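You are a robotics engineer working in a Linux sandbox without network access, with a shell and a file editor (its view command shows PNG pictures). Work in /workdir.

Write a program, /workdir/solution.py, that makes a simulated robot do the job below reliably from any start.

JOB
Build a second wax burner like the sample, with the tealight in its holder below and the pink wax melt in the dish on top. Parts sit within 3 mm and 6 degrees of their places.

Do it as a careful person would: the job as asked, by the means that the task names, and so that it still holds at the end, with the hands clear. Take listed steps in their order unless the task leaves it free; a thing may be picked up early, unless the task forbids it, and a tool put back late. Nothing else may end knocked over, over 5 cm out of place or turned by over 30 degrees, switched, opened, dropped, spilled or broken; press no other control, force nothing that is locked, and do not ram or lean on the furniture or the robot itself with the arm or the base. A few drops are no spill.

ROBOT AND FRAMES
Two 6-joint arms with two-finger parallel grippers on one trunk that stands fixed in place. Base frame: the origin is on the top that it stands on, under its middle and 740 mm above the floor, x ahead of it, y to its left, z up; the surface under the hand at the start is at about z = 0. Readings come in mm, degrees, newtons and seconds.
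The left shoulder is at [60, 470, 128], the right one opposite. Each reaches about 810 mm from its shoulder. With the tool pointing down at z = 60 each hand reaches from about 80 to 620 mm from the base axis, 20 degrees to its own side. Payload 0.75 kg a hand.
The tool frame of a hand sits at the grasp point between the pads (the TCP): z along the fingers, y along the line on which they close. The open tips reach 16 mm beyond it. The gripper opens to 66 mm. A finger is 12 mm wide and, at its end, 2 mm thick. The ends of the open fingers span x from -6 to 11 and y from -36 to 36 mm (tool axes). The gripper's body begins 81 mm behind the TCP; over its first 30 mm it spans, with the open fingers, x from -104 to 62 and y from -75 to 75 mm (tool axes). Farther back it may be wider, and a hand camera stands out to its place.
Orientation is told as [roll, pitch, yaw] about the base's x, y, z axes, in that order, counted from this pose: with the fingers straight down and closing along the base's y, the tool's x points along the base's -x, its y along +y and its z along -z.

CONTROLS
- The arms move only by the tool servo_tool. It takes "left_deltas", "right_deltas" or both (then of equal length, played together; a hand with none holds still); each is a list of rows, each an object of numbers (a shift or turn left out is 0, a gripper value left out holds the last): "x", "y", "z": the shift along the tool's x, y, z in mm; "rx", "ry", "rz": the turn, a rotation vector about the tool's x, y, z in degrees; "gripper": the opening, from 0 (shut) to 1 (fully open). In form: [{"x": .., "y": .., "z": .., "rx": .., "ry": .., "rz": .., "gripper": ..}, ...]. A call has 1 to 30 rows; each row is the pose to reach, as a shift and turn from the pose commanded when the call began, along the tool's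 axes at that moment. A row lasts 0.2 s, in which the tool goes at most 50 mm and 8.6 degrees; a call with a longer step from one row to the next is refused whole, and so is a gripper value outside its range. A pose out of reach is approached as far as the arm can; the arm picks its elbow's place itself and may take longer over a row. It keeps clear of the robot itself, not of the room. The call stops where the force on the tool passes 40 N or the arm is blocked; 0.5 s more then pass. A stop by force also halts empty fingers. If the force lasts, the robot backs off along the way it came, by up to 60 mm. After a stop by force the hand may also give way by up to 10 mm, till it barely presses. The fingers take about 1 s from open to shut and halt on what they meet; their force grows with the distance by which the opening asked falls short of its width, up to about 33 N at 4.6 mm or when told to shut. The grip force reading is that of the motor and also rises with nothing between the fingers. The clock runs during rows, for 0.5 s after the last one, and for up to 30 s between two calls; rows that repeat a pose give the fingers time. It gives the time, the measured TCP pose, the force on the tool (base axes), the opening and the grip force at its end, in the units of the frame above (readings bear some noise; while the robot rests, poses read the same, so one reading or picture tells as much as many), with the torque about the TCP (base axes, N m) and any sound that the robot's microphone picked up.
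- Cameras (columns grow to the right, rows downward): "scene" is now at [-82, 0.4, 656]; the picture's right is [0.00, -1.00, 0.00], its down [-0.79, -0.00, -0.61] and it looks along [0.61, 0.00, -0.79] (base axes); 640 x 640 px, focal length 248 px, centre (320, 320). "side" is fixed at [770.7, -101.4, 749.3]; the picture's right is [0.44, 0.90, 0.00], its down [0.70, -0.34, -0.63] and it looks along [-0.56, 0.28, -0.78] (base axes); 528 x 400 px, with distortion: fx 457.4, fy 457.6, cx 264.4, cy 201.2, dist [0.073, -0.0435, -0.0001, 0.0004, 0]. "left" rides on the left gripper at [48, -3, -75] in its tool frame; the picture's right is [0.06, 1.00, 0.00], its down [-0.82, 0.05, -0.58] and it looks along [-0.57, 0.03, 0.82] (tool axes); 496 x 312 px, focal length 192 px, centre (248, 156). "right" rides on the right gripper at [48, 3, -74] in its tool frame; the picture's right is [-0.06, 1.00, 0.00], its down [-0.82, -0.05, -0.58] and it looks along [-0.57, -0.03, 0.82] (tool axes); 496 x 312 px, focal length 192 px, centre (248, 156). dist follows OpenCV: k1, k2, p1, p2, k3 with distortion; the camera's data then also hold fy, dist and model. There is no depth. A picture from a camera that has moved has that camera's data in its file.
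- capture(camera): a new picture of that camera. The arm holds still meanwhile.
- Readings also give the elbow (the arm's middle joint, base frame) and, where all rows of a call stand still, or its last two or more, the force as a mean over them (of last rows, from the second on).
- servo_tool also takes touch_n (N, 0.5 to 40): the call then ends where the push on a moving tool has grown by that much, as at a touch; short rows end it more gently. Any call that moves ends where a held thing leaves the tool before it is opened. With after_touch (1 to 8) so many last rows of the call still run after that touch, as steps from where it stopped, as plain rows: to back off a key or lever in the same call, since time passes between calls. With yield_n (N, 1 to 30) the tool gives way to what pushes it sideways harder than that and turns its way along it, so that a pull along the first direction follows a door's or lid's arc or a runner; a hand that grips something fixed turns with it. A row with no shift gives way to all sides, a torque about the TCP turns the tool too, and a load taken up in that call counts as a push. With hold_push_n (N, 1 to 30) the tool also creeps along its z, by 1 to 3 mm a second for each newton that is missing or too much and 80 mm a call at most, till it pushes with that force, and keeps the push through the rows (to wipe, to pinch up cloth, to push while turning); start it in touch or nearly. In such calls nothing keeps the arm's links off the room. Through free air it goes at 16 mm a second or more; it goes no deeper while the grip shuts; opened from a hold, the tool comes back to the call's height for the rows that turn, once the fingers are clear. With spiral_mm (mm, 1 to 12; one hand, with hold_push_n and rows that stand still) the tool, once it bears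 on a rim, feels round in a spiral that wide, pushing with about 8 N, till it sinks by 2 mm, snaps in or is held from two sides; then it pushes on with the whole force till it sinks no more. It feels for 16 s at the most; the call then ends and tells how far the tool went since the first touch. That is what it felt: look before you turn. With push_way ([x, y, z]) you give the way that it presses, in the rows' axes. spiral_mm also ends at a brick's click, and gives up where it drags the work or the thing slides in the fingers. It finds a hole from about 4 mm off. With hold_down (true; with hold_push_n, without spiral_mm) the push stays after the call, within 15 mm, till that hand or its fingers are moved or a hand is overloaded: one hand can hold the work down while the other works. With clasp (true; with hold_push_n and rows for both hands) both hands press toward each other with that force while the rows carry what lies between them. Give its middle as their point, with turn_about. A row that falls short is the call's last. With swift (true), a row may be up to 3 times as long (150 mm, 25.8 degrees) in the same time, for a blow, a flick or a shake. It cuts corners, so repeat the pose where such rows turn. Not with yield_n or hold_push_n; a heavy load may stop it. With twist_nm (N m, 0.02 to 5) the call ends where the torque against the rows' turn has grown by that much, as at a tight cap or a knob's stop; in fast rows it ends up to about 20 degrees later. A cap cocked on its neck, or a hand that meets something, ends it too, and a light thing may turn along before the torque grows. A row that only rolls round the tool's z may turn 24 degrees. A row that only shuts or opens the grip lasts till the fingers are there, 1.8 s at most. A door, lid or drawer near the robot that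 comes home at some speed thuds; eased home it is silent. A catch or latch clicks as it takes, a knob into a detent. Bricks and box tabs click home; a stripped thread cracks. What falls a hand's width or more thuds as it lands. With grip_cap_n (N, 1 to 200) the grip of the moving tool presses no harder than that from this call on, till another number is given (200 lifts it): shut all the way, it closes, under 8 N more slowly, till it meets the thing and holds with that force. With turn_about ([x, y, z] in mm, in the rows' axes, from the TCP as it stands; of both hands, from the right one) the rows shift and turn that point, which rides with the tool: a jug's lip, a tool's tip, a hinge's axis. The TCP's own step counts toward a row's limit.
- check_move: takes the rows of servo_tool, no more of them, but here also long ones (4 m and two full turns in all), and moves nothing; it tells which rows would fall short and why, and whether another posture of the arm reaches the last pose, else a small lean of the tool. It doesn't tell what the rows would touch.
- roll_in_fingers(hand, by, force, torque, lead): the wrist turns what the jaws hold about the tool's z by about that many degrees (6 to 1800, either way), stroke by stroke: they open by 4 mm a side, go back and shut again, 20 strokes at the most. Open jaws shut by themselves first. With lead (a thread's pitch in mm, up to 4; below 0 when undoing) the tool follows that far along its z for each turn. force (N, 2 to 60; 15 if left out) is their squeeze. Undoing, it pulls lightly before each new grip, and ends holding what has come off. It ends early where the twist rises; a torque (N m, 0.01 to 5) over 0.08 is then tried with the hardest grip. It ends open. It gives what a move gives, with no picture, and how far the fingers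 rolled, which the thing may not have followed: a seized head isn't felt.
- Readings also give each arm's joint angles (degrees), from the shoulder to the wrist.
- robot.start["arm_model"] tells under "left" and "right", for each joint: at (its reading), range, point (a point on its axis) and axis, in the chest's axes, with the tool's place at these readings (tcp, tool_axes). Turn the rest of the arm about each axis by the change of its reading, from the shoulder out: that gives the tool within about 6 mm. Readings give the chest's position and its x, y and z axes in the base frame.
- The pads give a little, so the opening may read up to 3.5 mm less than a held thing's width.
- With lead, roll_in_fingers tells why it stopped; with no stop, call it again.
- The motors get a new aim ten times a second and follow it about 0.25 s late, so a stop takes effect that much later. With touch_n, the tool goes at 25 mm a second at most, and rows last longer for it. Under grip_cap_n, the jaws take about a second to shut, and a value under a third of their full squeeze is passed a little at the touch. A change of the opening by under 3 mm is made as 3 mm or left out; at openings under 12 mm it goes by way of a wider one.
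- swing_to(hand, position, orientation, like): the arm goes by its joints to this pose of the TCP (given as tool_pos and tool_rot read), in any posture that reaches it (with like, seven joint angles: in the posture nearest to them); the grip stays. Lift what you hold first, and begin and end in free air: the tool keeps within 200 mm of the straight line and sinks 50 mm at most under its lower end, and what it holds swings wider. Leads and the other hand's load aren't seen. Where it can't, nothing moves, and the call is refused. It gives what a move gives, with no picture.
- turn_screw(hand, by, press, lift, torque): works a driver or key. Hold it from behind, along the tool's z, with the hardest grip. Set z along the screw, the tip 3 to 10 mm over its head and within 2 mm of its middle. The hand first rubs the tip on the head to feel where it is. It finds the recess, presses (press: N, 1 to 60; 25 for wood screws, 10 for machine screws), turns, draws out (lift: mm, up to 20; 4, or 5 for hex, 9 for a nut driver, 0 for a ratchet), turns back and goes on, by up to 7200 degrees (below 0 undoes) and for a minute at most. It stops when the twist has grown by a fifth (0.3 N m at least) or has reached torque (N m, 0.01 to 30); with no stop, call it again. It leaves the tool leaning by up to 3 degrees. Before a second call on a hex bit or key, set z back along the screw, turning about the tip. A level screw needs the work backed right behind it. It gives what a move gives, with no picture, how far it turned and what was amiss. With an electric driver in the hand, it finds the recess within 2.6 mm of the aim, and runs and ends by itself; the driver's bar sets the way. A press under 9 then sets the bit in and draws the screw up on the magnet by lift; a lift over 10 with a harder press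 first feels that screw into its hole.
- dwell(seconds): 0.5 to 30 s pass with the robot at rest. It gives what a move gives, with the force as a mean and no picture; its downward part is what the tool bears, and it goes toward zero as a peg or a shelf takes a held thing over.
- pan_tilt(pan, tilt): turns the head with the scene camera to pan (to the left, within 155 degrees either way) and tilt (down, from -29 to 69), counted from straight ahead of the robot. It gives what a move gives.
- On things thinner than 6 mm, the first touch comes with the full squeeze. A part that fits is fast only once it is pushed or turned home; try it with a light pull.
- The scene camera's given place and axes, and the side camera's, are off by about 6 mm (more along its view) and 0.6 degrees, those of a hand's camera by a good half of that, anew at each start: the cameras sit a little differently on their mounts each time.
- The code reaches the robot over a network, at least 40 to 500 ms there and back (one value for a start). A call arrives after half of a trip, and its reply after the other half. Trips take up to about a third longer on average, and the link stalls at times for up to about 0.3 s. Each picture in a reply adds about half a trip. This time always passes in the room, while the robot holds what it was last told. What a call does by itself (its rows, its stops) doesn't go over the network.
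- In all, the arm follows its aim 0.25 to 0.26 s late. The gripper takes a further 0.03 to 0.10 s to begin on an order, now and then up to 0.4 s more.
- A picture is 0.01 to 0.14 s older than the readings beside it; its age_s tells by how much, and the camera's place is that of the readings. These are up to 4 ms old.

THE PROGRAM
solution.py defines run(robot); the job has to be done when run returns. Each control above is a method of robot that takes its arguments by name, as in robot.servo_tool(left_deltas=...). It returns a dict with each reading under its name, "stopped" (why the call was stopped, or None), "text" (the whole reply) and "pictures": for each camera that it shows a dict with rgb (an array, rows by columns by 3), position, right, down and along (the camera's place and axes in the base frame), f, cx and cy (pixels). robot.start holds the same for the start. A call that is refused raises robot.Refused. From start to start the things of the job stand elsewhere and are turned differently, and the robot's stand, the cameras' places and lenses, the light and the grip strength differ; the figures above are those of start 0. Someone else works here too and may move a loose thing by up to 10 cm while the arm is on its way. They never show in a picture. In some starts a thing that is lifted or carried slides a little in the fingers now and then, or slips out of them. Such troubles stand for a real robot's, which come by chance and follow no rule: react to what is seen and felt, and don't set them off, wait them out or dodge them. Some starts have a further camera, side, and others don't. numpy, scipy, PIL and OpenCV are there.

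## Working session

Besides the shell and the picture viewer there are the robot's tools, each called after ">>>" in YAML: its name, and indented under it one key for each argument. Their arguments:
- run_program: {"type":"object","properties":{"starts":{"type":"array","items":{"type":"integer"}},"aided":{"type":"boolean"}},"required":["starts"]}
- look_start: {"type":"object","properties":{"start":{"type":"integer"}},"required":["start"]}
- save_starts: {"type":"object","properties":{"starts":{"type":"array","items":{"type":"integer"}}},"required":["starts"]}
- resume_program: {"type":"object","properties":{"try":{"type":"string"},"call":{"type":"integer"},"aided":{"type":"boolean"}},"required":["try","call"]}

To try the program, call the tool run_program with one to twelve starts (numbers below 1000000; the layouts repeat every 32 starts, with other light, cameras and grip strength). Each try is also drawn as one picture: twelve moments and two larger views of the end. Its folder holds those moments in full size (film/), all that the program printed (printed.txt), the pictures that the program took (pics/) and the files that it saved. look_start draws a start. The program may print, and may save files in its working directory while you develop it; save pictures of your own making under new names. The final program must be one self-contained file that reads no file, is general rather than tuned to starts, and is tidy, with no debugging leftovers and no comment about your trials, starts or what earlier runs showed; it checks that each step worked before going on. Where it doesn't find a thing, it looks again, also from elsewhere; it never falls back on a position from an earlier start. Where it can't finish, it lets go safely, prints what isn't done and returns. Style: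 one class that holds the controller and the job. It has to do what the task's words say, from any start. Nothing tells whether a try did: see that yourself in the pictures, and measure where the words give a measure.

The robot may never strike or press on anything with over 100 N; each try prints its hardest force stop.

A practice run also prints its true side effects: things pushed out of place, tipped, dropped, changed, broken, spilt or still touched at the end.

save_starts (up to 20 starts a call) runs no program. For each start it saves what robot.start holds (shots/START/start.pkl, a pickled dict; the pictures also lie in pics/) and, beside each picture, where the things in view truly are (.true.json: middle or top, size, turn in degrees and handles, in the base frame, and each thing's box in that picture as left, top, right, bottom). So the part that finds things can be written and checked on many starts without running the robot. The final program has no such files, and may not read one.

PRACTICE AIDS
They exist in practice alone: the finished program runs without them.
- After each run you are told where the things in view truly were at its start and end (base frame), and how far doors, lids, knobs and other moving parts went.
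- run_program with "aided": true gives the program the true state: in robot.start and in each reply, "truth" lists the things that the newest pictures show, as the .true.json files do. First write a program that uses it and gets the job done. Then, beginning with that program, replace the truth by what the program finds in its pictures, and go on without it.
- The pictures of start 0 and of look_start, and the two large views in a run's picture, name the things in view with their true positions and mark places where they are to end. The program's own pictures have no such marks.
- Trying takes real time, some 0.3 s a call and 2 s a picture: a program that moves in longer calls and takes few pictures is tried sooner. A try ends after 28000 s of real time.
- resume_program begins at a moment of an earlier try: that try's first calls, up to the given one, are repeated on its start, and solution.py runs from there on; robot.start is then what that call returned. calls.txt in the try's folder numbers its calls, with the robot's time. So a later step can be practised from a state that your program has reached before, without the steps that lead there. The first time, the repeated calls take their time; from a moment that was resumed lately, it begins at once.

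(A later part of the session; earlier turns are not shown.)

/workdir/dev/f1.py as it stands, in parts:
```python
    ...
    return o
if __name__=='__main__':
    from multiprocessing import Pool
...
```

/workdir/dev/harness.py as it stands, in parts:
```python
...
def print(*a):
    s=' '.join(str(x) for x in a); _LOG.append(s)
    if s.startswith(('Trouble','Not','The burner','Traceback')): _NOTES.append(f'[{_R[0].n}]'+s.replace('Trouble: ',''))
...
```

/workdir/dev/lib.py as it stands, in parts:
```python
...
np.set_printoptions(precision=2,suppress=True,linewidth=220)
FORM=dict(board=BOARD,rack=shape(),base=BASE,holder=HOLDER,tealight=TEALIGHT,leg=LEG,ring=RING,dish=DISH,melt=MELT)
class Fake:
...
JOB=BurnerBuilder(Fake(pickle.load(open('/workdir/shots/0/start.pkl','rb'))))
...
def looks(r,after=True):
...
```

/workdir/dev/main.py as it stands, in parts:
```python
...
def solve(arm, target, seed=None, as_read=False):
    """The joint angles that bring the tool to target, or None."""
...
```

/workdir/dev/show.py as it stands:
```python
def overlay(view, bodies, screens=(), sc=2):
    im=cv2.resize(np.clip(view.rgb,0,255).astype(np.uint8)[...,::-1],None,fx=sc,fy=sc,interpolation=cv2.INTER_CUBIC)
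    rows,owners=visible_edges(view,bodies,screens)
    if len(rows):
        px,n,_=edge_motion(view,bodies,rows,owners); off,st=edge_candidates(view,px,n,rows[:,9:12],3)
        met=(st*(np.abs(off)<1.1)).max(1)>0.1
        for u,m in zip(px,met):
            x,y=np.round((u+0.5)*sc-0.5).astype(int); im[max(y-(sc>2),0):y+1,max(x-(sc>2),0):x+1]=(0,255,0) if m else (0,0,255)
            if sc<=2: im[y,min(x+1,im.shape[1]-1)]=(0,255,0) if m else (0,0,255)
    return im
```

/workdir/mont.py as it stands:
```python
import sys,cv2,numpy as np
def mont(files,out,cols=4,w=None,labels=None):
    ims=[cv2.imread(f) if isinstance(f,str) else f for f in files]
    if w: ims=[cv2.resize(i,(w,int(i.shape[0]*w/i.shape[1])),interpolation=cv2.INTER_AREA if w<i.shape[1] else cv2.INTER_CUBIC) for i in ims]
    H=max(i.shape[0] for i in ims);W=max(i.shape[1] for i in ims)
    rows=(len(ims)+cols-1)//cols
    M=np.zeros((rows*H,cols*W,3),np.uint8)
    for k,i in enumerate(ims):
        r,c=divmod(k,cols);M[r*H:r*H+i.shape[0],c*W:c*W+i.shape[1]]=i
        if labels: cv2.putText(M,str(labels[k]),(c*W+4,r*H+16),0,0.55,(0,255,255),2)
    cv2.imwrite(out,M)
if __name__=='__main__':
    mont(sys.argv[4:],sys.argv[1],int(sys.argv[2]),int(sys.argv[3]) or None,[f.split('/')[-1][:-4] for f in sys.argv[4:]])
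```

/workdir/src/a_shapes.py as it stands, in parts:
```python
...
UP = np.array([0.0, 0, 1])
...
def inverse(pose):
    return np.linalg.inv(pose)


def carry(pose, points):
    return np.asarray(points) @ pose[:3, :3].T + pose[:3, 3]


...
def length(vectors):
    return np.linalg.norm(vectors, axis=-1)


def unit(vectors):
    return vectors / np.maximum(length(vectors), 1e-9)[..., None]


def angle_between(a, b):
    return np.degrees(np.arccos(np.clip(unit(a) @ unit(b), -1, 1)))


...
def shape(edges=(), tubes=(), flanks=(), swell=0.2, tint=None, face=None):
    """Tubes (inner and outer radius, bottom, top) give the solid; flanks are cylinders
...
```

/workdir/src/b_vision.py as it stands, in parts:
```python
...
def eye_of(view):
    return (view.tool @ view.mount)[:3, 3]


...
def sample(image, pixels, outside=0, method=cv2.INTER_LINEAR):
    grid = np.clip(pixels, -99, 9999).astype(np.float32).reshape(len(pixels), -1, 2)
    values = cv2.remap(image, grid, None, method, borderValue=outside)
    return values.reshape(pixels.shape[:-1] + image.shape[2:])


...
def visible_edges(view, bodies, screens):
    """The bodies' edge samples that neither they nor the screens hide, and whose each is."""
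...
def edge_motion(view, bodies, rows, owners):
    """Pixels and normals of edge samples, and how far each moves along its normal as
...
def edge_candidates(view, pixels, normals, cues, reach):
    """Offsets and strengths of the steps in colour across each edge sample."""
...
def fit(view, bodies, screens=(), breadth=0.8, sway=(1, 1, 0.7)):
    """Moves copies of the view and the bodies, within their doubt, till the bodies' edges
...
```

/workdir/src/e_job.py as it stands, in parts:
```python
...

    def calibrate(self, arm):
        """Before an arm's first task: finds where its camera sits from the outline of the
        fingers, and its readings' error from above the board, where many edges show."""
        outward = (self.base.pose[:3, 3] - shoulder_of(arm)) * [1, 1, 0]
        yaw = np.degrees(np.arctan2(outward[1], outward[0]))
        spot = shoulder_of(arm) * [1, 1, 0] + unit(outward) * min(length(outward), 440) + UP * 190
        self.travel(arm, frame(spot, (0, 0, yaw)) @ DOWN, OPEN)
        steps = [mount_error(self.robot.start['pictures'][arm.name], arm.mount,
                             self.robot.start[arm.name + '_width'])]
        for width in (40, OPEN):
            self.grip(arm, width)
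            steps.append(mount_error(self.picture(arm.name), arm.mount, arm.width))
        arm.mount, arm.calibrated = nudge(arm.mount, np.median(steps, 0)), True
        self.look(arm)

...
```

View /workdir/pics/z.png

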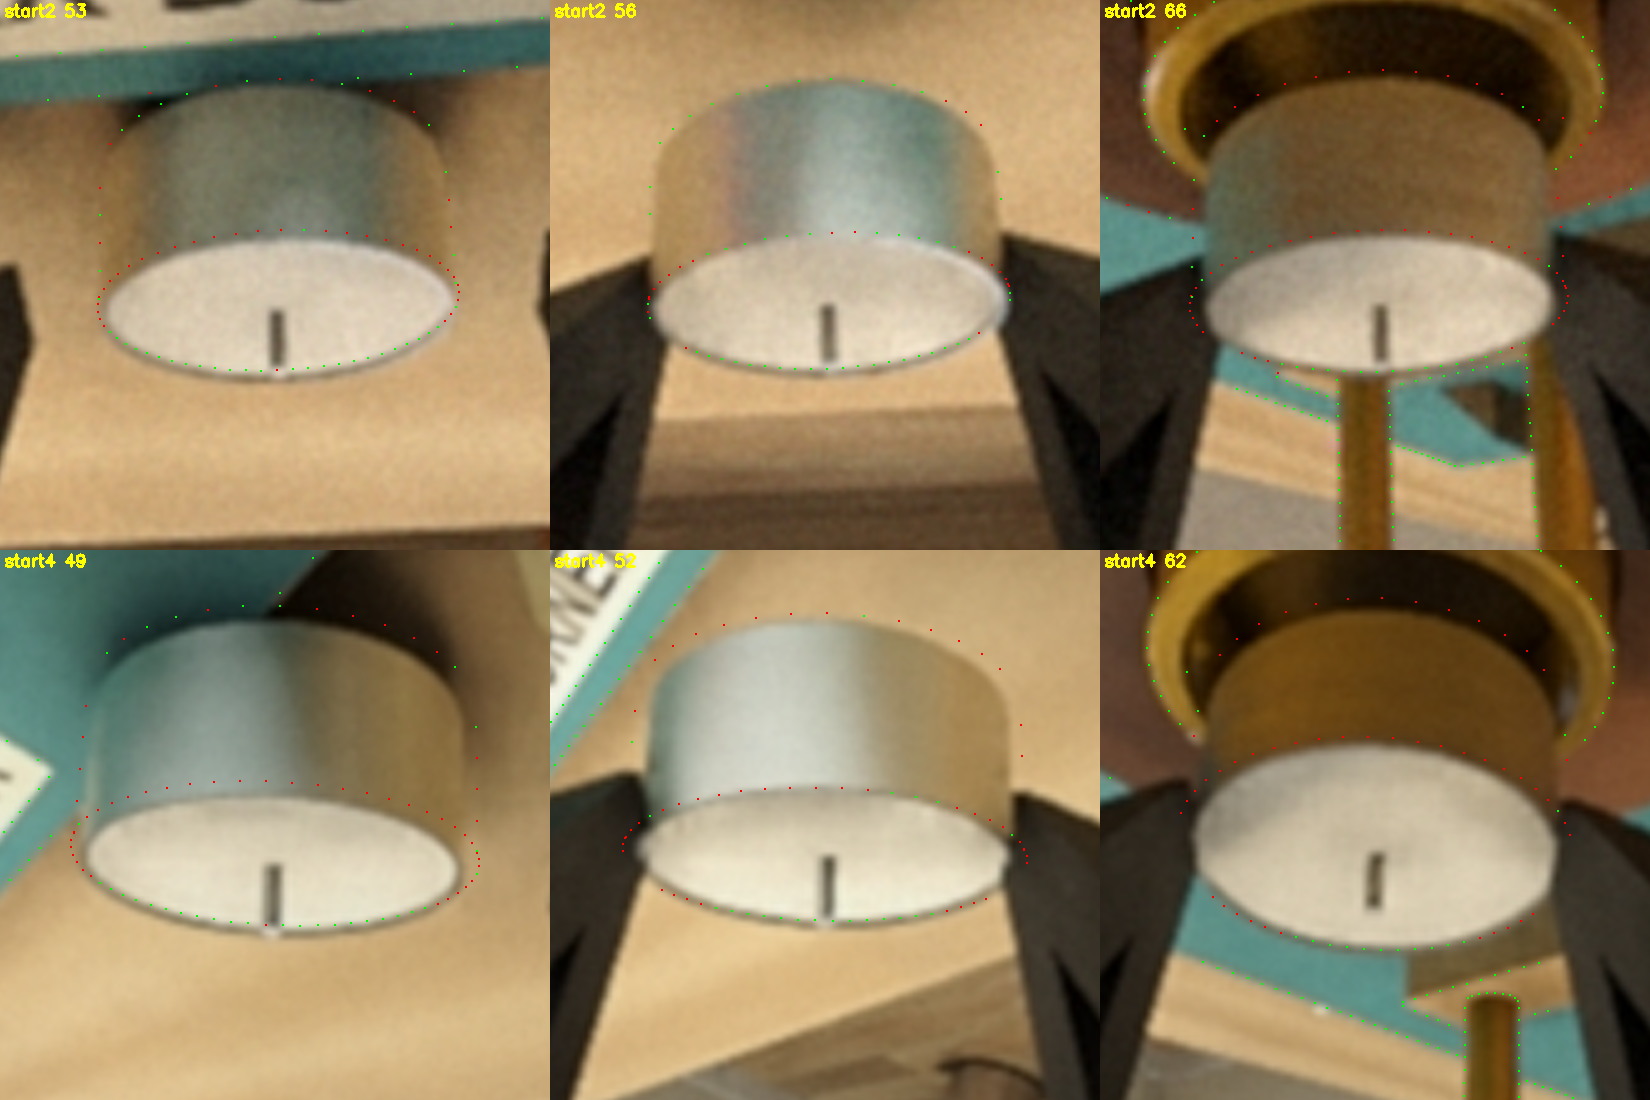

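```bash
cd /workdir && cat > dev/ba2.py <<'EOF'
from lib import *
from multiprocessing import Pool
NAMES=['holder','tealight','dish','melt','ring','base','leg']
def key(p,flank): return ('F' if flank else (round(float(length(p[:2])),1),round(float(p[2]),1)))
def one(r):
    out=[]
    for n,(v,B) in looks(r).items():
        if v.who=='calibrate': continue
        B=[b for b in B]
        for b in B:
            if b.spread is not None and not b.held: b.shape=copy(b.shape); b.shape.swell=0.3
        v.doubt=np.diag(np.square([.5,.5,.5,.12,.12,.12]))
        v,F=fit(v,B,JOB.sample[4:],0.5)
        if v.samples<150 or v.hits<0.88*v.samples: continue
        for i,b in enumerate(F):
            nm=b.name.split()[0]
            if nm not in NAMES or b.held or b.spread is None or b.spread[2]>0 or b.match<0.75 or b.seen<40: continue
            P=b.pose
            if length(eye_of(v)-P[:3,3])>190: continue
            rows,own=visible_edges(v,[b],[x for x in F if x is not b]+JOB.sample[4:])
            if len(rows)<30: continue
            px,nr,M=edge_motion(v,[b],rows,own); off,st=edge_candidates(v,px,nr,rows[:,9:12],3)
            w=st*np.exp(-off**2/(2*1.8**2)); k=w.argmax(1); o=off[np.arange(len(k)),k]; s=w.max(1)
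            loc=carry(inverse(P),rows[:,:3]); fl=np.abs(rows[:,5])>.9
            rad=np.sign((rows[:,6:8]*(rows[:,:2]-P[:2,3])).sum(1))
            small=np.abs(np.abs((rows[:,6:8]*unit(rows[:,:2]-P[:2,3])).sum(1))-1)>1e-3
            keys=[('H',round(float(p[2]),1)) if (sm or (nm in('base','ring') and 35<length(p[:2])<48)) and not f else key(p,f) for p,f,sm in zip(loc,fl,small)]
            ang=angle_between(eye_of(v)-P[:3,3],UP)
            out.append((nm,r,n,ang,keys,o,s,M[:,6:8],M[:,8],M[:,12]))
    return out
if __name__=='__main__':
    R=sum(Pool(2).map(one,sys.argv[1:]),[]); pickle.dump(R,open('/tmp/ba2.pkl','wb'))
    for nm in NAMES:
        S=[x for x in R if x[0]==nm]; K=sorted({k for x in S for k in x[4]},key=str); ix={k:i for i,k in enumerate(K)}
        g=np.zeros(2*len(K))
        for it in range(6):
            A=np.eye(2*len(K))*3; y=np.zeros(2*len(K)); cnt=np.zeros(len(K)); sq=np.zeros(len(K))
            for _,r,n,ang,keys,o,s,Mxy,Mz,Mr in S:
                G=np.zeros((len(o),2*len(K))); j=np.array([ix[k] for k in keys]); G[np.arange(len(o)),2*j]=Mr; G[np.arange(len(o)),2*j+1]=Mz
                w=(s>.08)*1.0
                for _ in range(3):
                    xy=np.linalg.solve((Mxy.T*w)@Mxy+np.eye(2)*.1,(Mxy.T*w)@(o-G@g)); res=o-G@g-Mxy@xy; w=(s>.08)/(1+(res/.6)**2)
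                Pj=np.diag(w)-(Mxy*w[:,None])@np.linalg.solve((Mxy.T*w)@Mxy+np.eye(2)*.1,(Mxy*w[:,None]).T)
                A+=G.T@Pj@G; y+=G.T@Pj@o; np.add.at(cnt,j,1); np.add.at(sq,j,w)
            g=np.linalg.solve(A,y)
        print(nm,len(S),'angles',np.percentile([x[3] for x in S],[5,50,95]))
        for k in K: print('   ',k,'out,dz',g[2*ix[k]:2*ix[k]+2],'n',int(cnt[ix[k]]),'quality',round(sq[ix[k]]/cnt[ix[k]],2))
EOF
OMP_NUM_THREADS=1 timeout 550 python3 dev/ba2.py 011_start0 011_start3 011_start4 012_start1 012_start2 012_start8 012_start10 012_start12 012_start13 012_start14 012_start6 012_start7
```

```text
holder 127 angles [ 4.27 14.65 41.36]
    (20.3, 18.0) out,dz [-0.66 -0.72] n 2338 quality 0.74
    (24.0, -0.0) out,dz [0.02 0.07] n 30 quality 0.8
    (24.0, 18.0) out,dz [ 0.12 -1.39] n 6265 quality 0.85
tealight 73 angles [ 3.91 10.14 37.45]
    (19.0, 0.0) out,dz [ 0.33 -0.39] n 87 quality 0.59
    (19.2, 15.3) out,dz [0.22 0.46] n 3821 quality 0.85
    F out,dz [0.29 0.  ] n 202 quality 0.74
dish 85 angles [ 8.17 16.11 55.49]
    (25.6, 25.7) out,dz [-0.05  0.23] n 3159 quality 0.6
    (29.2, 25.7) out,dz [-0.35  0.24] n 4493 quality 0.81
melt 22 angles [16.88 24.32 57.02]
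    (19.0, 0.0) out,dz [ 0.35 -0.06] n 108 quality 0.36
    (19.3, 18.0) out,dz [-0.06 -0.01] n 1255 quality 0.59
ring 167 angles [ 9.92 28.14 48.95]
    ('H', 10.0) out,dz [-0.53 -0.07] n 5028 quality 0.79
    (26.9, 9.2) out,dz [ 0.11 -0.72] n 2239 quality 0.67
    (55.0, 10.0) out,dz [-0.09 -0.5 ] n 9812 quality 0.82
base 233 angles [ 4.79 19.4  44.77]
    ('H', 17.7) out,dz [-0.01  0.12] n 5188 quality 0.51
    (25.7, 18.0) out,dz [-0.06  0.5 ] n 2207 quality 0.8
    (56.0, 18.0) out,dz [-0.25  0.25] n 12762 quality 0.72
leg 93 angles [ 8.99 16.89 32.81]
    ('H', 103.0) out,dz [-0.05  0.  ] n 515 quality 0.47
    ('H', 92.0) out,dz [-0.04 -0.27] n 360 quality 0.72
    (3.1, 103.0) out,dz [-0.02  0.06] n 365 quality 0.58
    (6.3, 12.0) out,dz [ 0.03 -0.33] n 617 quality 0.93
    (6.5, 92.0) out,dz [ 0.01 -0.29] n 783 quality 0.74
    F out,dz [0.05 0.04] n 4336 quality 0.88
```

```bash
cd /workdir && ls && wc -l src/*.py && cat build.sh && cat src/a_shapes.py
```

```text
__pycache__
build.sh
dev
mont.py
pics
runs
shots
solution.py
src
src_v1
start0
summ.py
  252 src/a_shapes.py
  283 src/b_vision.py
  147 src/c_arm.py
  225 src/d_job.py
  518 src/e_job.py
 1425 total
#!/bin/bash
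cd /workdir
cat src/a_shapes.py src/b_vision.py src/c_arm.py src/d_job.py src/e_job.py > dev/main.py
if [ "$1" = final ]; then cp dev/main.py solution.py; else cat dev/main.py dev/show.py dev/harness.py $1 > solution.py; fi
python3 -m py_compile solution.py && wc -l solution.py
"""Builds a wax burner like the sample on the kit board.

The head camera finds the board and the loose parts. The hand cameras fit the edges of
known shapes, which tells where the hand truly is, where each part lies and how it sits
in the fingers. Poses are 4 x 4 matrices in the board's frame (origin on the table under
its middle, x toward the sample, z up). Units are mm, degrees and newtons.
"""
from copy import copy
from itertools import chain as chained, product
from types import SimpleNamespace as Record

import cv2
import numpy as np
from scipy.spatial.transform import Rotation

UP = np.array([0.0, 0, 1])
DOWN = np.diag([-1.0, 1, -1, 1])


# ---------------------------------------------------------------- poses

def frame(shift=(0, 0, 0), turn=(0, 0, 0)):
    pose = np.eye(4)
    pose[:3, :3] = cv2.Rodrigues(np.radians(np.array(turn, float)))[0]
    pose[:3, 3] = shift
    return pose


def inverse(pose):
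    return np.linalg.inv(pose)


def carry(pose, points):
    return np.asarray(points) @ pose[:3, :3].T + pose[:3, 3]


def nudge(pose, step):
    """The pose shifted by step[:3] and turned about its own origin by step[3:]."""
    moved = frame(turn=step[3:]) @ pose
    moved[:3, 3] = pose[:3, 3] + step[:3]
    return moved


def raised(pose, height):
    return frame(UP * height) @ pose


def gap(start, end):
    """The step that nudges start onto end."""
    turn = Rotation.from_matrix(end[:3, :3] @ start[:3, :3].T).as_rotvec(degrees=True)
    return np.r_[end[:3, 3] - start[:3, 3], turn]


def length(vectors):
    return np.linalg.norm(vectors, axis=-1)


def unit(vectors):
    return vectors / np.maximum(length(vectors), 1e-9)[..., None]


def angle_between(a, b):
    return np.degrees(np.arccos(np.clip(unit(a) @ unit(b), -1, 1)))


def aligned(pose, axis):
    """The pose turned the shortest way so that its z lies along axis."""
    turn = unit(np.cross(pose[:3, 2], axis)) * angle_between(pose[:3, 2], axis)
    return nudge(pose, np.r_[0, 0, 0, turn])


def spokes(count):
    angles = (np.arange(count) + 0.5) * 2 * np.pi / count
    return np.c_[np.cos(angles), np.sin(angles), np.zeros(count)]


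def ramp(value, zero, one):
    return np.clip((value - zero) / (one - zero), 0, 1)


# ---------------------------------------------------------------- shapes

# A cue is a mix of red, green and blue that is higher on a surface than beside it.
# Any change of colour will do for a surface that mirrors.
MIRROR = (0, 0, 0)
TEAL, WOOD, BRASS, GOLD = (-1, 0.5, 0.5), (1, -0.2, -0.2), (0.4, 0.4, -1), (1, 0.7, -0.7)
WHITE, PINK, BRIGHT, DARK = (0.2, 0.5, 1), (1, -1, 0.6), (1, 1, 1), (-1, -1, -1)


def edge_rows(points, along, outward, cue, facing=-1):
    """Edge samples: point, direction, way off the surface, cue, least turn to the eye."""
    rows = np.zeros((len(points), 13))
    rows[:, :3], rows[:, 3:6], rows[:, 6:9] = points, along, outward
    rows[:, 9:12], rows[:, 12] = unit(np.array(cue, float)), facing
    return rows


def hoop(radius, height, cue, count, outward=1, facing=-1, centre=(0, 0)):
    radial = spokes(count)
    points = radial * radius + [*centre, height]
    return edge_rows(points, np.cross(UP, radial), radial * outward, cue, facing)


def stroke(start, end, outward, cue, count):
    start, end = np.array(start, float), np.array(end, float)
    points = start + np.outer((np.arange(count) + 0.5) / count, end - start)
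    return edge_rows(points, unit(end - start), outward, cue)


def rectangle(centre, half, cue, spacing):
    rows = []
    for side, (across, along) in product((-1, 1), (np.eye(3)[:2], np.eye(3)[1::-1])):
        middle, reach = centre + side * across * (across[:2] @ half), along * (along[:2] @ half)
        rows.append(stroke(middle - reach, middle + reach, side * across, cue,
                           int(2 * length(reach) / spacing)))
    return np.vstack(rows)


def shape(edges=(), tubes=(), flanks=(), swell=0.2, tint=None, face=None):
    """Tubes (inner and outer radius, bottom, top) give the solid; flanks are cylinders
    (radius, bottom, top, cue) whose outline shows. Swell is by how much its edges may
    seem to lie outside or inside. Tint is its colour between the two radii of face."""
    return Record(edges=np.vstack([np.zeros((0, 13)), *edges]), tubes=tubes, flanks=flanks,
                  radius=max((tube[1] for tube in tubes), default=0),
                  height=max((tube[3] for tube in tubes), default=0),
                  swell=swell, tint=tint, face=face)


def holes(radius, height):
    return [hoop(radius, height, BRIGHT, 14, -1, centre=hole) for hole in HOLES]


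BOARD_HALF, BOARD_TOP = np.array([300.0, 105]), 9.0
BASE_AT, RING_AT, SAMPLE_AT = (0, 38, 9), (-142, 35, 18), (228, 40, 9)
LEGS_AT = [(112, y, 14) for y in (-35, 15, 65)]
HOLES = [(42 * np.cos(a), 42 * np.sin(a)) for a in np.radians([90, 210, 330])]

# What is fixed on the board, as middle of the top and half sizes: the rack, the ring's
# three rails and the label.
FITTINGS = [((112, 15, 26.2), (13, 68)), ((-178.5, 5, 18), (3, 23)), ((-105.5, 5, 18), (3, 23)),
            ((-142, 73.3, 18), (16, 3)), ((-233, -92, 9), (56, 8))]

RIM = rectangle(UP * BOARD_TOP, BOARD_HALF, TEAL, 5)
BOARD = shape([RIM, *(rectangle(*fitting, WOOD, 4) for fitting in FITTINGS)], swell=0)
BASE = shape(
    [hoop(56, 18, WOOD, 100), hoop(25.7, 18, BRIGHT, 40, -1), *holes(4.85, 17.7)],
    [(0, 56, 0, 13), (24.6, 56, 13, 18)], swell=0.1, tint='wood', face=(8, 52))
RING = shape(
    [hoop(55, 10, MIRROR, 100), hoop(26.9, 9.2, MIRROR, 50, -1), *holes(5.3, 10)],
    [(26.3, 55, 0, 10)], tint='wood', face=(30, 52))
LEG = shape(
    [hoop(6.3, 12, MIRROR, 20, facing=0.1), hoop(6.5, 92, MIRROR, 20), hoop(3.1, 103, GOLD, 14)],
    [(0, 4, 0, 12), (0, 6.5, 12, 92), (0, 3.4, 92, 103)], [(6.3, 12, 92, MIRROR)])
HOLDER = shape(
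    [hoop(24, 18, GOLD, 60), hoop(20.3, 18, GOLD, 40, -1, 0.1), hoop(24, 0, BRASS, 40, facing=0.25)],
    [(0, 24, 0, 4), (20, 24, 4, 18)], tint='gold', face=(0, 23))
TEALIGHT = shape(
    [hoop(19.2, 15.3, WHITE, 60), hoop(19, 0, MIRROR, 40, facing=0.25)],
    [(0, 19, 0, 16)], [(19, 0, 16, MIRROR)], swell=0.5, tint='white', face=(0, 17))
DISH = shape(
    [hoop(29.2, 25.7, WHITE, 70), hoop(25.6, 25.7, WHITE, 50, -1)],
    [(0, 25.5, 0, 4), (22, 25.5, 4, 10), (25, 29, 10, 26)], tint='white', face=(0, 28))
MELT = shape(
    [hoop(19.3, 18, PINK, 60), hoop(19, 0, MIRROR, 40, facing=0.25)],
    [(0, 19.5, 0, 18)], swell=0.5, tint='pink', face=(0, 17))

# One finger's outline in the tool frame, y counted outward from its pad: the far and
# near corners of the tip, two points up the outer side, and one up the inner side.
FINGER = np.array([(-1.1, 0, 16.1), (8.7, 0.36, 17), (14.7, 14.7, -14), (15.5, 24, -24),
                   (-32.6, 8.7, -70)])


def finger_outline(width, side):
    return (FINGER + [0, width / 2, 0]) * [1, side, 1]


def fingers(width):
    rows = []
    for side in (-1, 1):
        far, near, outer, _, inner = finger_outline(width, side)
        rows += [stroke(far, near, (0, -side, 1), DARK, 7)[1:-1],
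                 stroke(near, outer, (1, 0, 1), DARK, 24)[2:],
                 stroke(far, inner, (0, -side, 0), DARK, 36)[2:25]]
    return shape(rows, swell=0)


def thing(name, form, pose, spread=None):
    """Something in the scene. Spread is the doubt about its pose (None: it is fixed).
    While it is held, its pose is counted from the tool. What is built in moves as one."""
    return Record(name=name, shape=form, pose=pose, spread=spread, held=False, built=False,
                  match=0.0, seen=0)


def outline(form, eye):
    """A shape's edge samples as seen from eye, which is given in the shape's own frame."""
    rows = [form.edges]
    distance = max(length(eye[:2]), 1e-6)
    bearing = np.arctan2(eye[1], eye[0])
    for (radius, bottom, top, cue), side in product(form.flanks, (-1, 1)):
        if distance > 2 * radius:
            angle = bearing + side * np.arccos(radius / distance)
            outward = np.array([np.cos(angle), np.sin(angle), 0])
            rows.append(stroke(outward * radius + UP * bottom, outward * radius + UP * top,
                               outward, cue, int((top - bottom) / 3)))
    return np.vstack(rows)


def hidden(form, pose, points, eye, margin):
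    """Which of the points the shape, grown by margin, hides from eye."""
    start, eye = carry(inverse(pose), points), carry(inverse(pose), eye)
    way = unit(eye - start)
    far = length(eye - start)
    climb = np.where(np.abs(way[:, 2]) < 1e-6, 1e-6, way[:, 2])
    nearest = -(start[:, :2] * way[:, :2]).sum(1) / np.maximum((way[:, :2] ** 2).sum(1), 1e-9)
    covered = np.zeros(len(points), bool)
    for inner, outer, bottom, top in form.tubes:
        ends = np.sort((np.array([[bottom], [top]]) - start[:, 2]) / climb, 0)
        enter, leave = np.maximum(ends[0], 3.0), np.minimum(ends[1], far)
        spots = np.stack([enter, leave, np.clip(nearest, enter, leave)])
        radii = length(start[:, :2] + spots[..., None] * way[:, :2])
        covered |= (enter < leave) & (radii[2] < outer + margin) & (radii.max(0) > inner - margin)
    return covered


def board_edge(point):
    """How far a point lies outside the board (below 0: inside), and the way outward."""
    beyond = np.abs(point[:2]) - BOARD_HALF
    way = np.maximum(beyond, 0) if beyond.max() > 0 else np.eye(2)[beyond.argmax()]
    return beyond @ unit(way), np.r_[unit(way) * np.sign(point[:2]), 0]


def rested(form, pose):
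    """The pose of a loose part that stands flat, or leans from the board down to the table."""
    lean = angle_between(pose[:3, 2], UP)
    if lean < 7:
        return raised(aligned(pose, UP), ground_under(pose[:3, 3]) - pose[2, 3])
    return raised(pose, form.tubes[0][1] * np.sin(np.radians(lean)) - pose[2, 3])


def misfit(form, pose):
    """By how much a part at rest in this pose would miss the board's edge or cut into it."""
    beyond, foot = board_edge(pose[:3, 3])[0], form.tubes[0][1]
    lean = np.radians(angle_between(pose[:3, 2], UP))
    if lean > np.radians(7):
        return abs(pose[2, 3] + beyond * np.tan(lean) - BOARD_TOP)
    return max(beyond if pose[2, 3] > BOARD_TOP / 2 else foot - beyond, 0)


def ground_under(points, margin=0):
    return BOARD_TOP * (np.abs(points[..., :2]) < BOARD_HALF + margin).all(-1)
```

```bash
cd /workdir && cat src/b_vision.py
```

```text
# ---------------------------------------------------------------- pictures

def camera_pose(picture):
    pose = frame(picture['position'])
    axes = np.array([picture['right'], picture['down'], picture['along']]).T
    pose[:3, :3] = Rotation.from_matrix(axes).as_matrix()
    return pose


def make_view(picture, tool, mount, doubt, width=None):
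    """A picture with the pose of what carries the camera and the covariance of that pose.
    For a hand's camera, width is the opening, and the fingers are masked."""
    rgb = np.array(picture['rgb'], np.float32)
    view = Record(rgb=rgb, f=picture['f'], centre=np.array([picture['cx'], picture['cy']]) - 0.5,
                  tool=tool, mount=mount, doubt=doubt, width=width, tints=None,
                  masked=np.ones(rgb.shape[:2], np.uint8))
    view.masked[3:-3, 3:-3] = 0
    for side in (-1, 1) if width is not None else ():
        corners = finger_outline(width, side)
        corners = np.vstack([corners[:4], corners[3:] + [0, 120 * side, 0], corners[4:]])
        polygon = [project(view, carry(tool, corners))[0].round().astype(np.int32)]
        cv2.fillPoly(view.masked, polygon, 2)
        cv2.polylines(view.masked, polygon, True, 2, 5)
    return view


def eye_of(view):
    return (view.tool @ view.mount)[:3, 3]


def pose_in(view, body):
    return view.tool @ body.pose if body.held else body.pose


def project(view, points):
    """Pixels of the points, and the points in the camera's frame."""
    local = carry(inverse(view.tool @ view.mount), points)
    return local[..., :2] / np.maximum(local[..., 2:], 5) * view.f + view.centre, local


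def sample(image, pixels, outside=0, method=cv2.INTER_LINEAR):
    grid = np.clip(pixels, -99, 9999).astype(np.float32).reshape(len(pixels), -1, 2)
    values = cv2.remap(image, grid, None, method, borderValue=outside)
    return values.reshape(pixels.shape[:-1] + image.shape[2:])


def in_sight(view, points):
    """Whether the points lie in the picture and not behind a finger."""
    pixels, local = project(view, points)
    masked = sample(view.masked, pixels, 1, cv2.INTER_NEAREST)
    clear = masked == 0
    if view.width is not None:
        held = carry(inverse(view.tool), points)
        clear |= (masked == 2) & (np.abs(held[..., 1]) < view.width / 2 + 2) & (held[..., 2] < 10)
    return clear & (local[..., 2] > 20)


def tints(view):
    """For each colour, how well each pixel fits it, judged against the table's hue."""
    if view.tints is None:
        smooth = cv2.GaussianBlur(view.rgb, (0, 0), 0.6)
        logs = np.log(smooth + 10)
        red, blue, light = logs[..., 0] - logs[..., 1], logs[..., 2] - logs[..., 1], smooth.max(2)
        table = (np.abs(red - 0.17) < 0.13) & (np.abs(blue + 0.33) < 0.2) & (light > 130)
        if table.sum() > 2000:
            red, blue = red + 0.17 - np.median(red[table]), blue - 0.3 - np.median(blue[table])
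        view.tints = {
            'table': ramp(np.abs(red - 0.17), 0.16, 0.1) * ramp(np.abs(blue + 0.3), 0.2, 0.12),
            'teal': ramp(red, -0.1, -0.22) * ramp(light, 30, 60),
            'pink': ramp(red, 0.12, 0.25) * ramp(blue, -0.03, 0.08) * ramp(light, 60, 110),
            'gold': ramp(blue, -0.36, -0.55) * ramp(red, 0.5, 0.4) * ramp(light, 70, 110),
            'wood': ramp(red, 0.2, 0.29) * ramp(blue, 0.05, -0.03) * ramp(blue, -0.6, -0.45),
            'white': (ramp(blue, -0.25, -0.15) * ramp(red, -0.17, -0.08) * ramp(red, 0.24, 0.16)
                      * ramp(light, 70, 110))}
    return view.tints


def visible_edges(view, bodies, screens):
    """The bodies' edge samples that neither they nor the screens hide, and whose each is."""
    eye = eye_of(view)
    rows, owners = [], []
    for index, body in enumerate(bodies):
        pose = pose_in(view, body)
        own = outline(body.shape, carry(inverse(pose), eye))
        own[:, :9] = (own[:, :9].reshape(-1, 3) @ pose[:3, :3].T).reshape(-1, 9)
        own[:, :3] += pose[:3, 3]
        rows.append(own)
        owners += [index] * len(own)
    rows, owners = np.vstack(rows), np.array(owners)
    keep = in_sight(view, rows[:, :3])
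    keep &= (rows[:, 6:9] * unit(eye - rows[:, :3])).sum(1) > rows[:, 12]
    rows, owners = rows[keep], owners[keep]
    for index, body in enumerate([*bodies, *screens]):
        margin = np.where(owners == index, -0.4, 1.2)
        keep = ~hidden(body.shape, pose_in(view, body), rows[:, :3], eye, margin)
        rows, owners = rows[keep], owners[keep]
    return rows, owners


def edge_motion(view, bodies, rows, owners):
    """Pixels and normals of edge samples, and how far each moves along its normal as
    the camera is nudged (first six columns) and the bodies are nudged and swell (seven each)."""
    points = rows[:, :3]
    pixels, local = project(view, points)
    along = unit(project(view, points + 0.1 * rows[:, 3:6])[0] - pixels)
    normals = along[:, ::-1] * [1, -1]
    outward = ((project(view, points + 0.1 * rows[:, 6:9])[0] - pixels) * normals).sum(1) / 0.1
    normals *= np.sign(outward)[:, None]
    pull = np.c_[normals, -(normals * local[:, :2]).sum(1) / local[:, 2]] * view.f / local[:, 2:]
    pull = pull @ (view.tool @ view.mount)[:3, :3].T
    motion = np.zeros((len(rows), 6 + 7 * len(bodies)))
    for index, body in enumerate(bodies):
        own = owners == index
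        twist = np.radians(np.cross(points[own] - pose_in(view, body)[:3, 3], pull[own]))
        axes = view.tool[:3, :3] if body.held else np.eye(3)
        motion[own, 7 * index + 6:7 * index + 13] = np.c_[pull[own] @ axes, twist @ axes,
                                                          np.abs(outward[own])]
        if not body.held:
            twist = np.radians(np.cross(points[own] - view.tool[:3, 3], pull[own]))
            motion[own, :6] = -np.c_[pull[own], twist]
    return pixels, normals, motion


def edge_candidates(view, pixels, normals, cues, reach):
    """Offsets and strengths of the steps in colour across each edge sample."""
    offsets = np.arange(-reach - 1.25, reach + 1.3, 0.5)
    lines = pixels[:, None] + normals[:, None] * offsets[:, None]
    colours = sample(view.rgb, lines, method=cv2.INTER_CUBIC)
    steps = colours[:, :-3] - colours[:, 3:]
    slope = np.where(cues.any(1)[:, None], (steps * cues[:, None]).sum(2), length(steps) - 4)
    before, peak, after = slope[:, :-2], slope[:, 1:-1], slope[:, 2:]
    between = 0.25 * (before - after) / np.minimum(before - 2 * peak + after, -1e-3)
    strength = np.maximum(peak - 4, 0) / (np.abs(peak) + 20) * (peak >= before) * (peak > after)
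    masked = sample(view.masked, lines, 1, cv2.INTER_NEAREST)[:, 2:-3]
    strength *= (masked == 0) | (masked == masked[:, masked.shape[1] // 2, None])
    return offsets[2:-3] + 0.25 + np.clip(between, -0.25, 0.25), strength


def joint_doubt(view, bodies, sway):
    """The covariance of all that is fitted. Sway is the doubt about x, y and turn
    that the built-in bodies share."""
    spreads = [np.r_[np.zeros(6) if b.spread is None else b.spread, b.shape.swell] for b in bodies]
    doubt = np.diag(np.concatenate([np.zeros(6), *spreads]) ** 2 + 1e-6)
    doubt[:6, :6] += view.doubt
    shared = np.zeros((len(doubt), 3))
    built = [index for index, body in enumerate(bodies) if body.built]
    for index in built:
        x, y = np.radians((bodies[index].pose - bodies[built[0]].pose)[:2, 3])
        shared[7 * index + np.array([6, 7, 11])] = [[1, 0, -y], [0, 1, x], [0, 0, 1]]
    return doubt + (shared * sway) @ (shared * sway).T


def fit(view, bodies, screens=(), breadth=0.8, sway=(1, 1, 0.7)):
    """Moves copies of the view and the bodies, within their doubt, till the bodies' edges
    lie on the picture's. Each body gets the count of its visible samples (seen) and the
    share of them that met an edge (match)."""
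    start, starts = view.tool, [body.pose for body in bodies]
    view, bodies = copy(view), [copy(body) for body in bodies]
    prior = joint_doubt(view, bodies, sway)
    stiffness = np.linalg.inv(prior)
    state, information = np.zeros(len(prior)), stiffness
    for stage in breadth * np.array([1, 0.4, 0.16, 0.06, 0.02]):
        rows, owners = visible_edges(view, bodies, screens)
        met = np.zeros(len(rows), bool)
        if not len(rows):
            break
        rows[:, :3] += rows[:, 6:9] * state[12::7][owners, None]
        pixels, normals, motion = edge_motion(view, bodies, rows, owners)
        blur = np.minimum(stage * np.sqrt(((motion @ prior) * motion).sum(1)), 14)
        offsets, strength = edge_candidates(view, pixels, normals, rows[:, 9:12],
                                            np.ceil(2.5 * blur.max() + 2))
        step = np.zeros(len(state))
        for share in (1, 0.8, 0.63, 0.5):
            variance = (share * blur) ** 2 + 0.7
            apart = offsets - (motion @ step)[:, None]
            votes = strength * np.exp(-apart ** 2 / (2 * variance[:, None]))
            total = votes.sum(1) + 1e-9
            weighted = motion.T * total / (total + 0.08) / variance
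            information = weighted @ motion + stiffness
            step = np.linalg.solve(
                information, weighted @ ((votes * offsets).sum(1) / total) - stiffness @ state)
        met = (strength * (np.abs(apart) < 1.1)).max(1) > 0.1
        state += step
        view.tool = nudge(start, state[:6])
        for body, pose, own in zip(bodies, starts, state[6:].reshape(-1, 7)):
            body.pose = nudge(pose, own[:6])
    view.doubt = np.linalg.inv(information)[:6, :6]
    view.hits, view.samples = met.sum(), len(met)
    for index, body in enumerate(bodies):
        body.seen = (owners == index).sum()
        body.match = met[owners == index].sum() / max(body.seen, 1)
    return view, bodies


def best_fit(view, bodies, screens):
    """The best of several fits that begin at different places and search more or less widely."""
    best = fit(view, bodies, screens)
    still = np.zeros(6)
    tries = [(still, 0.3, 1), (still, 2.5, 1), (still, 0.8, 5)]
    tries += [(1.2 * side * step, 0.5, 1) for step in np.linalg.cholesky(view.doubt).T
              for side in (-1, 1) if length(step[:3]) + 3 * length(step[3:]) > 2]
    for step, breadth, sway in tries:
        start = copy(view)
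        start.tool = nudge(view.tool, step)
        other = fit(start, bodies, screens, breadth, sway)
        if other[0].hits > 1.015 * best[0].hits + 3:
            best = other
    return best


def mount_error(picture, mount, width):
    """How far a hand's camera sits from its given place, by the outline of the fingers."""
    view = make_view(picture, mount, np.eye(4), np.diag(np.square([3.5, 3, 4.5, 0.3, 0.3, 0.3])))
    view.rgb = np.maximum(view.rgb, 50)
    return gap(mount, best_fit(view, [thing('fingers', fingers(width), np.eye(4))], [])[0].tool)


def ground_grid(corner, size, cell, height):
    x, y = np.meshgrid(*(c + np.arange(0, s, cell) for c, s in zip(corner, size)), indexing='ij')
    return np.stack([x, y, np.full_like(x, height)], -1)


def board_guesses(view):
    """Poses of the board that would explain the large teal patches of a view."""
    cell = 3.0
    grid = ground_grid((-300, -800), (1200, 1600), cell, BOARD_TOP)
    teal = (sample(tints(view)['teal'], project(view, grid)[0]) > 0.5) & in_sight(view, grid)
    teal = cv2.morphologyEx(teal.astype(np.uint8), cv2.MORPH_OPEN, np.ones((3, 3)))
    count, labels = cv2.connectedComponents(cv2.dilate(teal, np.ones((9, 9))))
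    for label in range(1, count):
        points = grid[(labels == label) & (teal > 0)][:, :2].astype(np.float32)
        if len(points) * cell ** 2 > 20000:
            centre, size, yaw = cv2.minAreaRect(points)
            yaw += 90 * (size[1] > size[0])
            spare = (2 * BOARD_HALF[0] - max(size)) / 2
            for flip, shift in product((0, 180), (0, spare, -spare) if abs(spare) > 10 else (0,)):
                yield frame((*centre, 0), (0, 0, yaw + flip)) @ frame((shift, 0, 0))


def blobs(view, form, count):
    """Points where a patch of the shape's colour and size shows, the likeliest first."""
    cell = 2.0
    grid = ground_grid((-560, -360), (1060, 720), cell, form.height + BOARD_TOP / 2)
    shown = in_sight(view, grid).astype(np.float32)
    colour = sample(tints(view)[form.tint], project(view, grid)[0]) * shown
    span = np.arange(-(form.radius + 12) // cell, (form.radius + 12) // cell + 1) * cell
    span -= span.mean()
    radius = np.hypot(span[:, None], span)

    def mean_over(inner, outer):
        kernel = ((radius >= inner) & (radius <= outer)).astype(np.float32)
        area = np.maximum(cv2.filter2D(shown, -1, kernel), 0.7 * kernel.sum())
        return cv2.filter2D(colour, -1, kernel) / area

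    response = (mean_over(*form.face) + mean_over(0.75 * form.radius, form.radius)
                - 1.2 * mean_over(form.radius + 4, form.radius + 11))
    for _ in range(count):
        best = np.unravel_index(response.argmax(), response.shape)
        if response[best] < 0.25:
            return
        yield grid[best]
        response[length(grid - grid[best]) < form.radius] = 0


def colour_share(view, body, screens):
    """How much of a body's top, as far as it is in sight, has the body's colour."""
    form, pose = body.shape, pose_in(view, body)
    rings = [spokes(16) * radius for radius in np.linspace(*form.face, 5)[1:]]
    points = carry(pose, np.vstack(rings) + UP * form.height)
    shown = in_sight(view, points)
    for screen in screens:
        shown &= ~hidden(screen.shape, pose_in(view, screen), points, eye_of(view), 1)
    colour = sample(tints(view)[form.tint], project(view, points)[0])
    return (colour * shown).sum() / max(shown.sum(), 20)


def bare(view, spot, radius):
    """Whether a view shows nothing but table and board round a spot."""
    points = spot + np.vstack([spokes(24) * r for r in np.linspace(5, radius, 8)])
    ground = np.maximum(tints(view)['table'], tints(view)['teal'])
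    return sample(ground, project(view, points)[0]).mean() > 0.85
```

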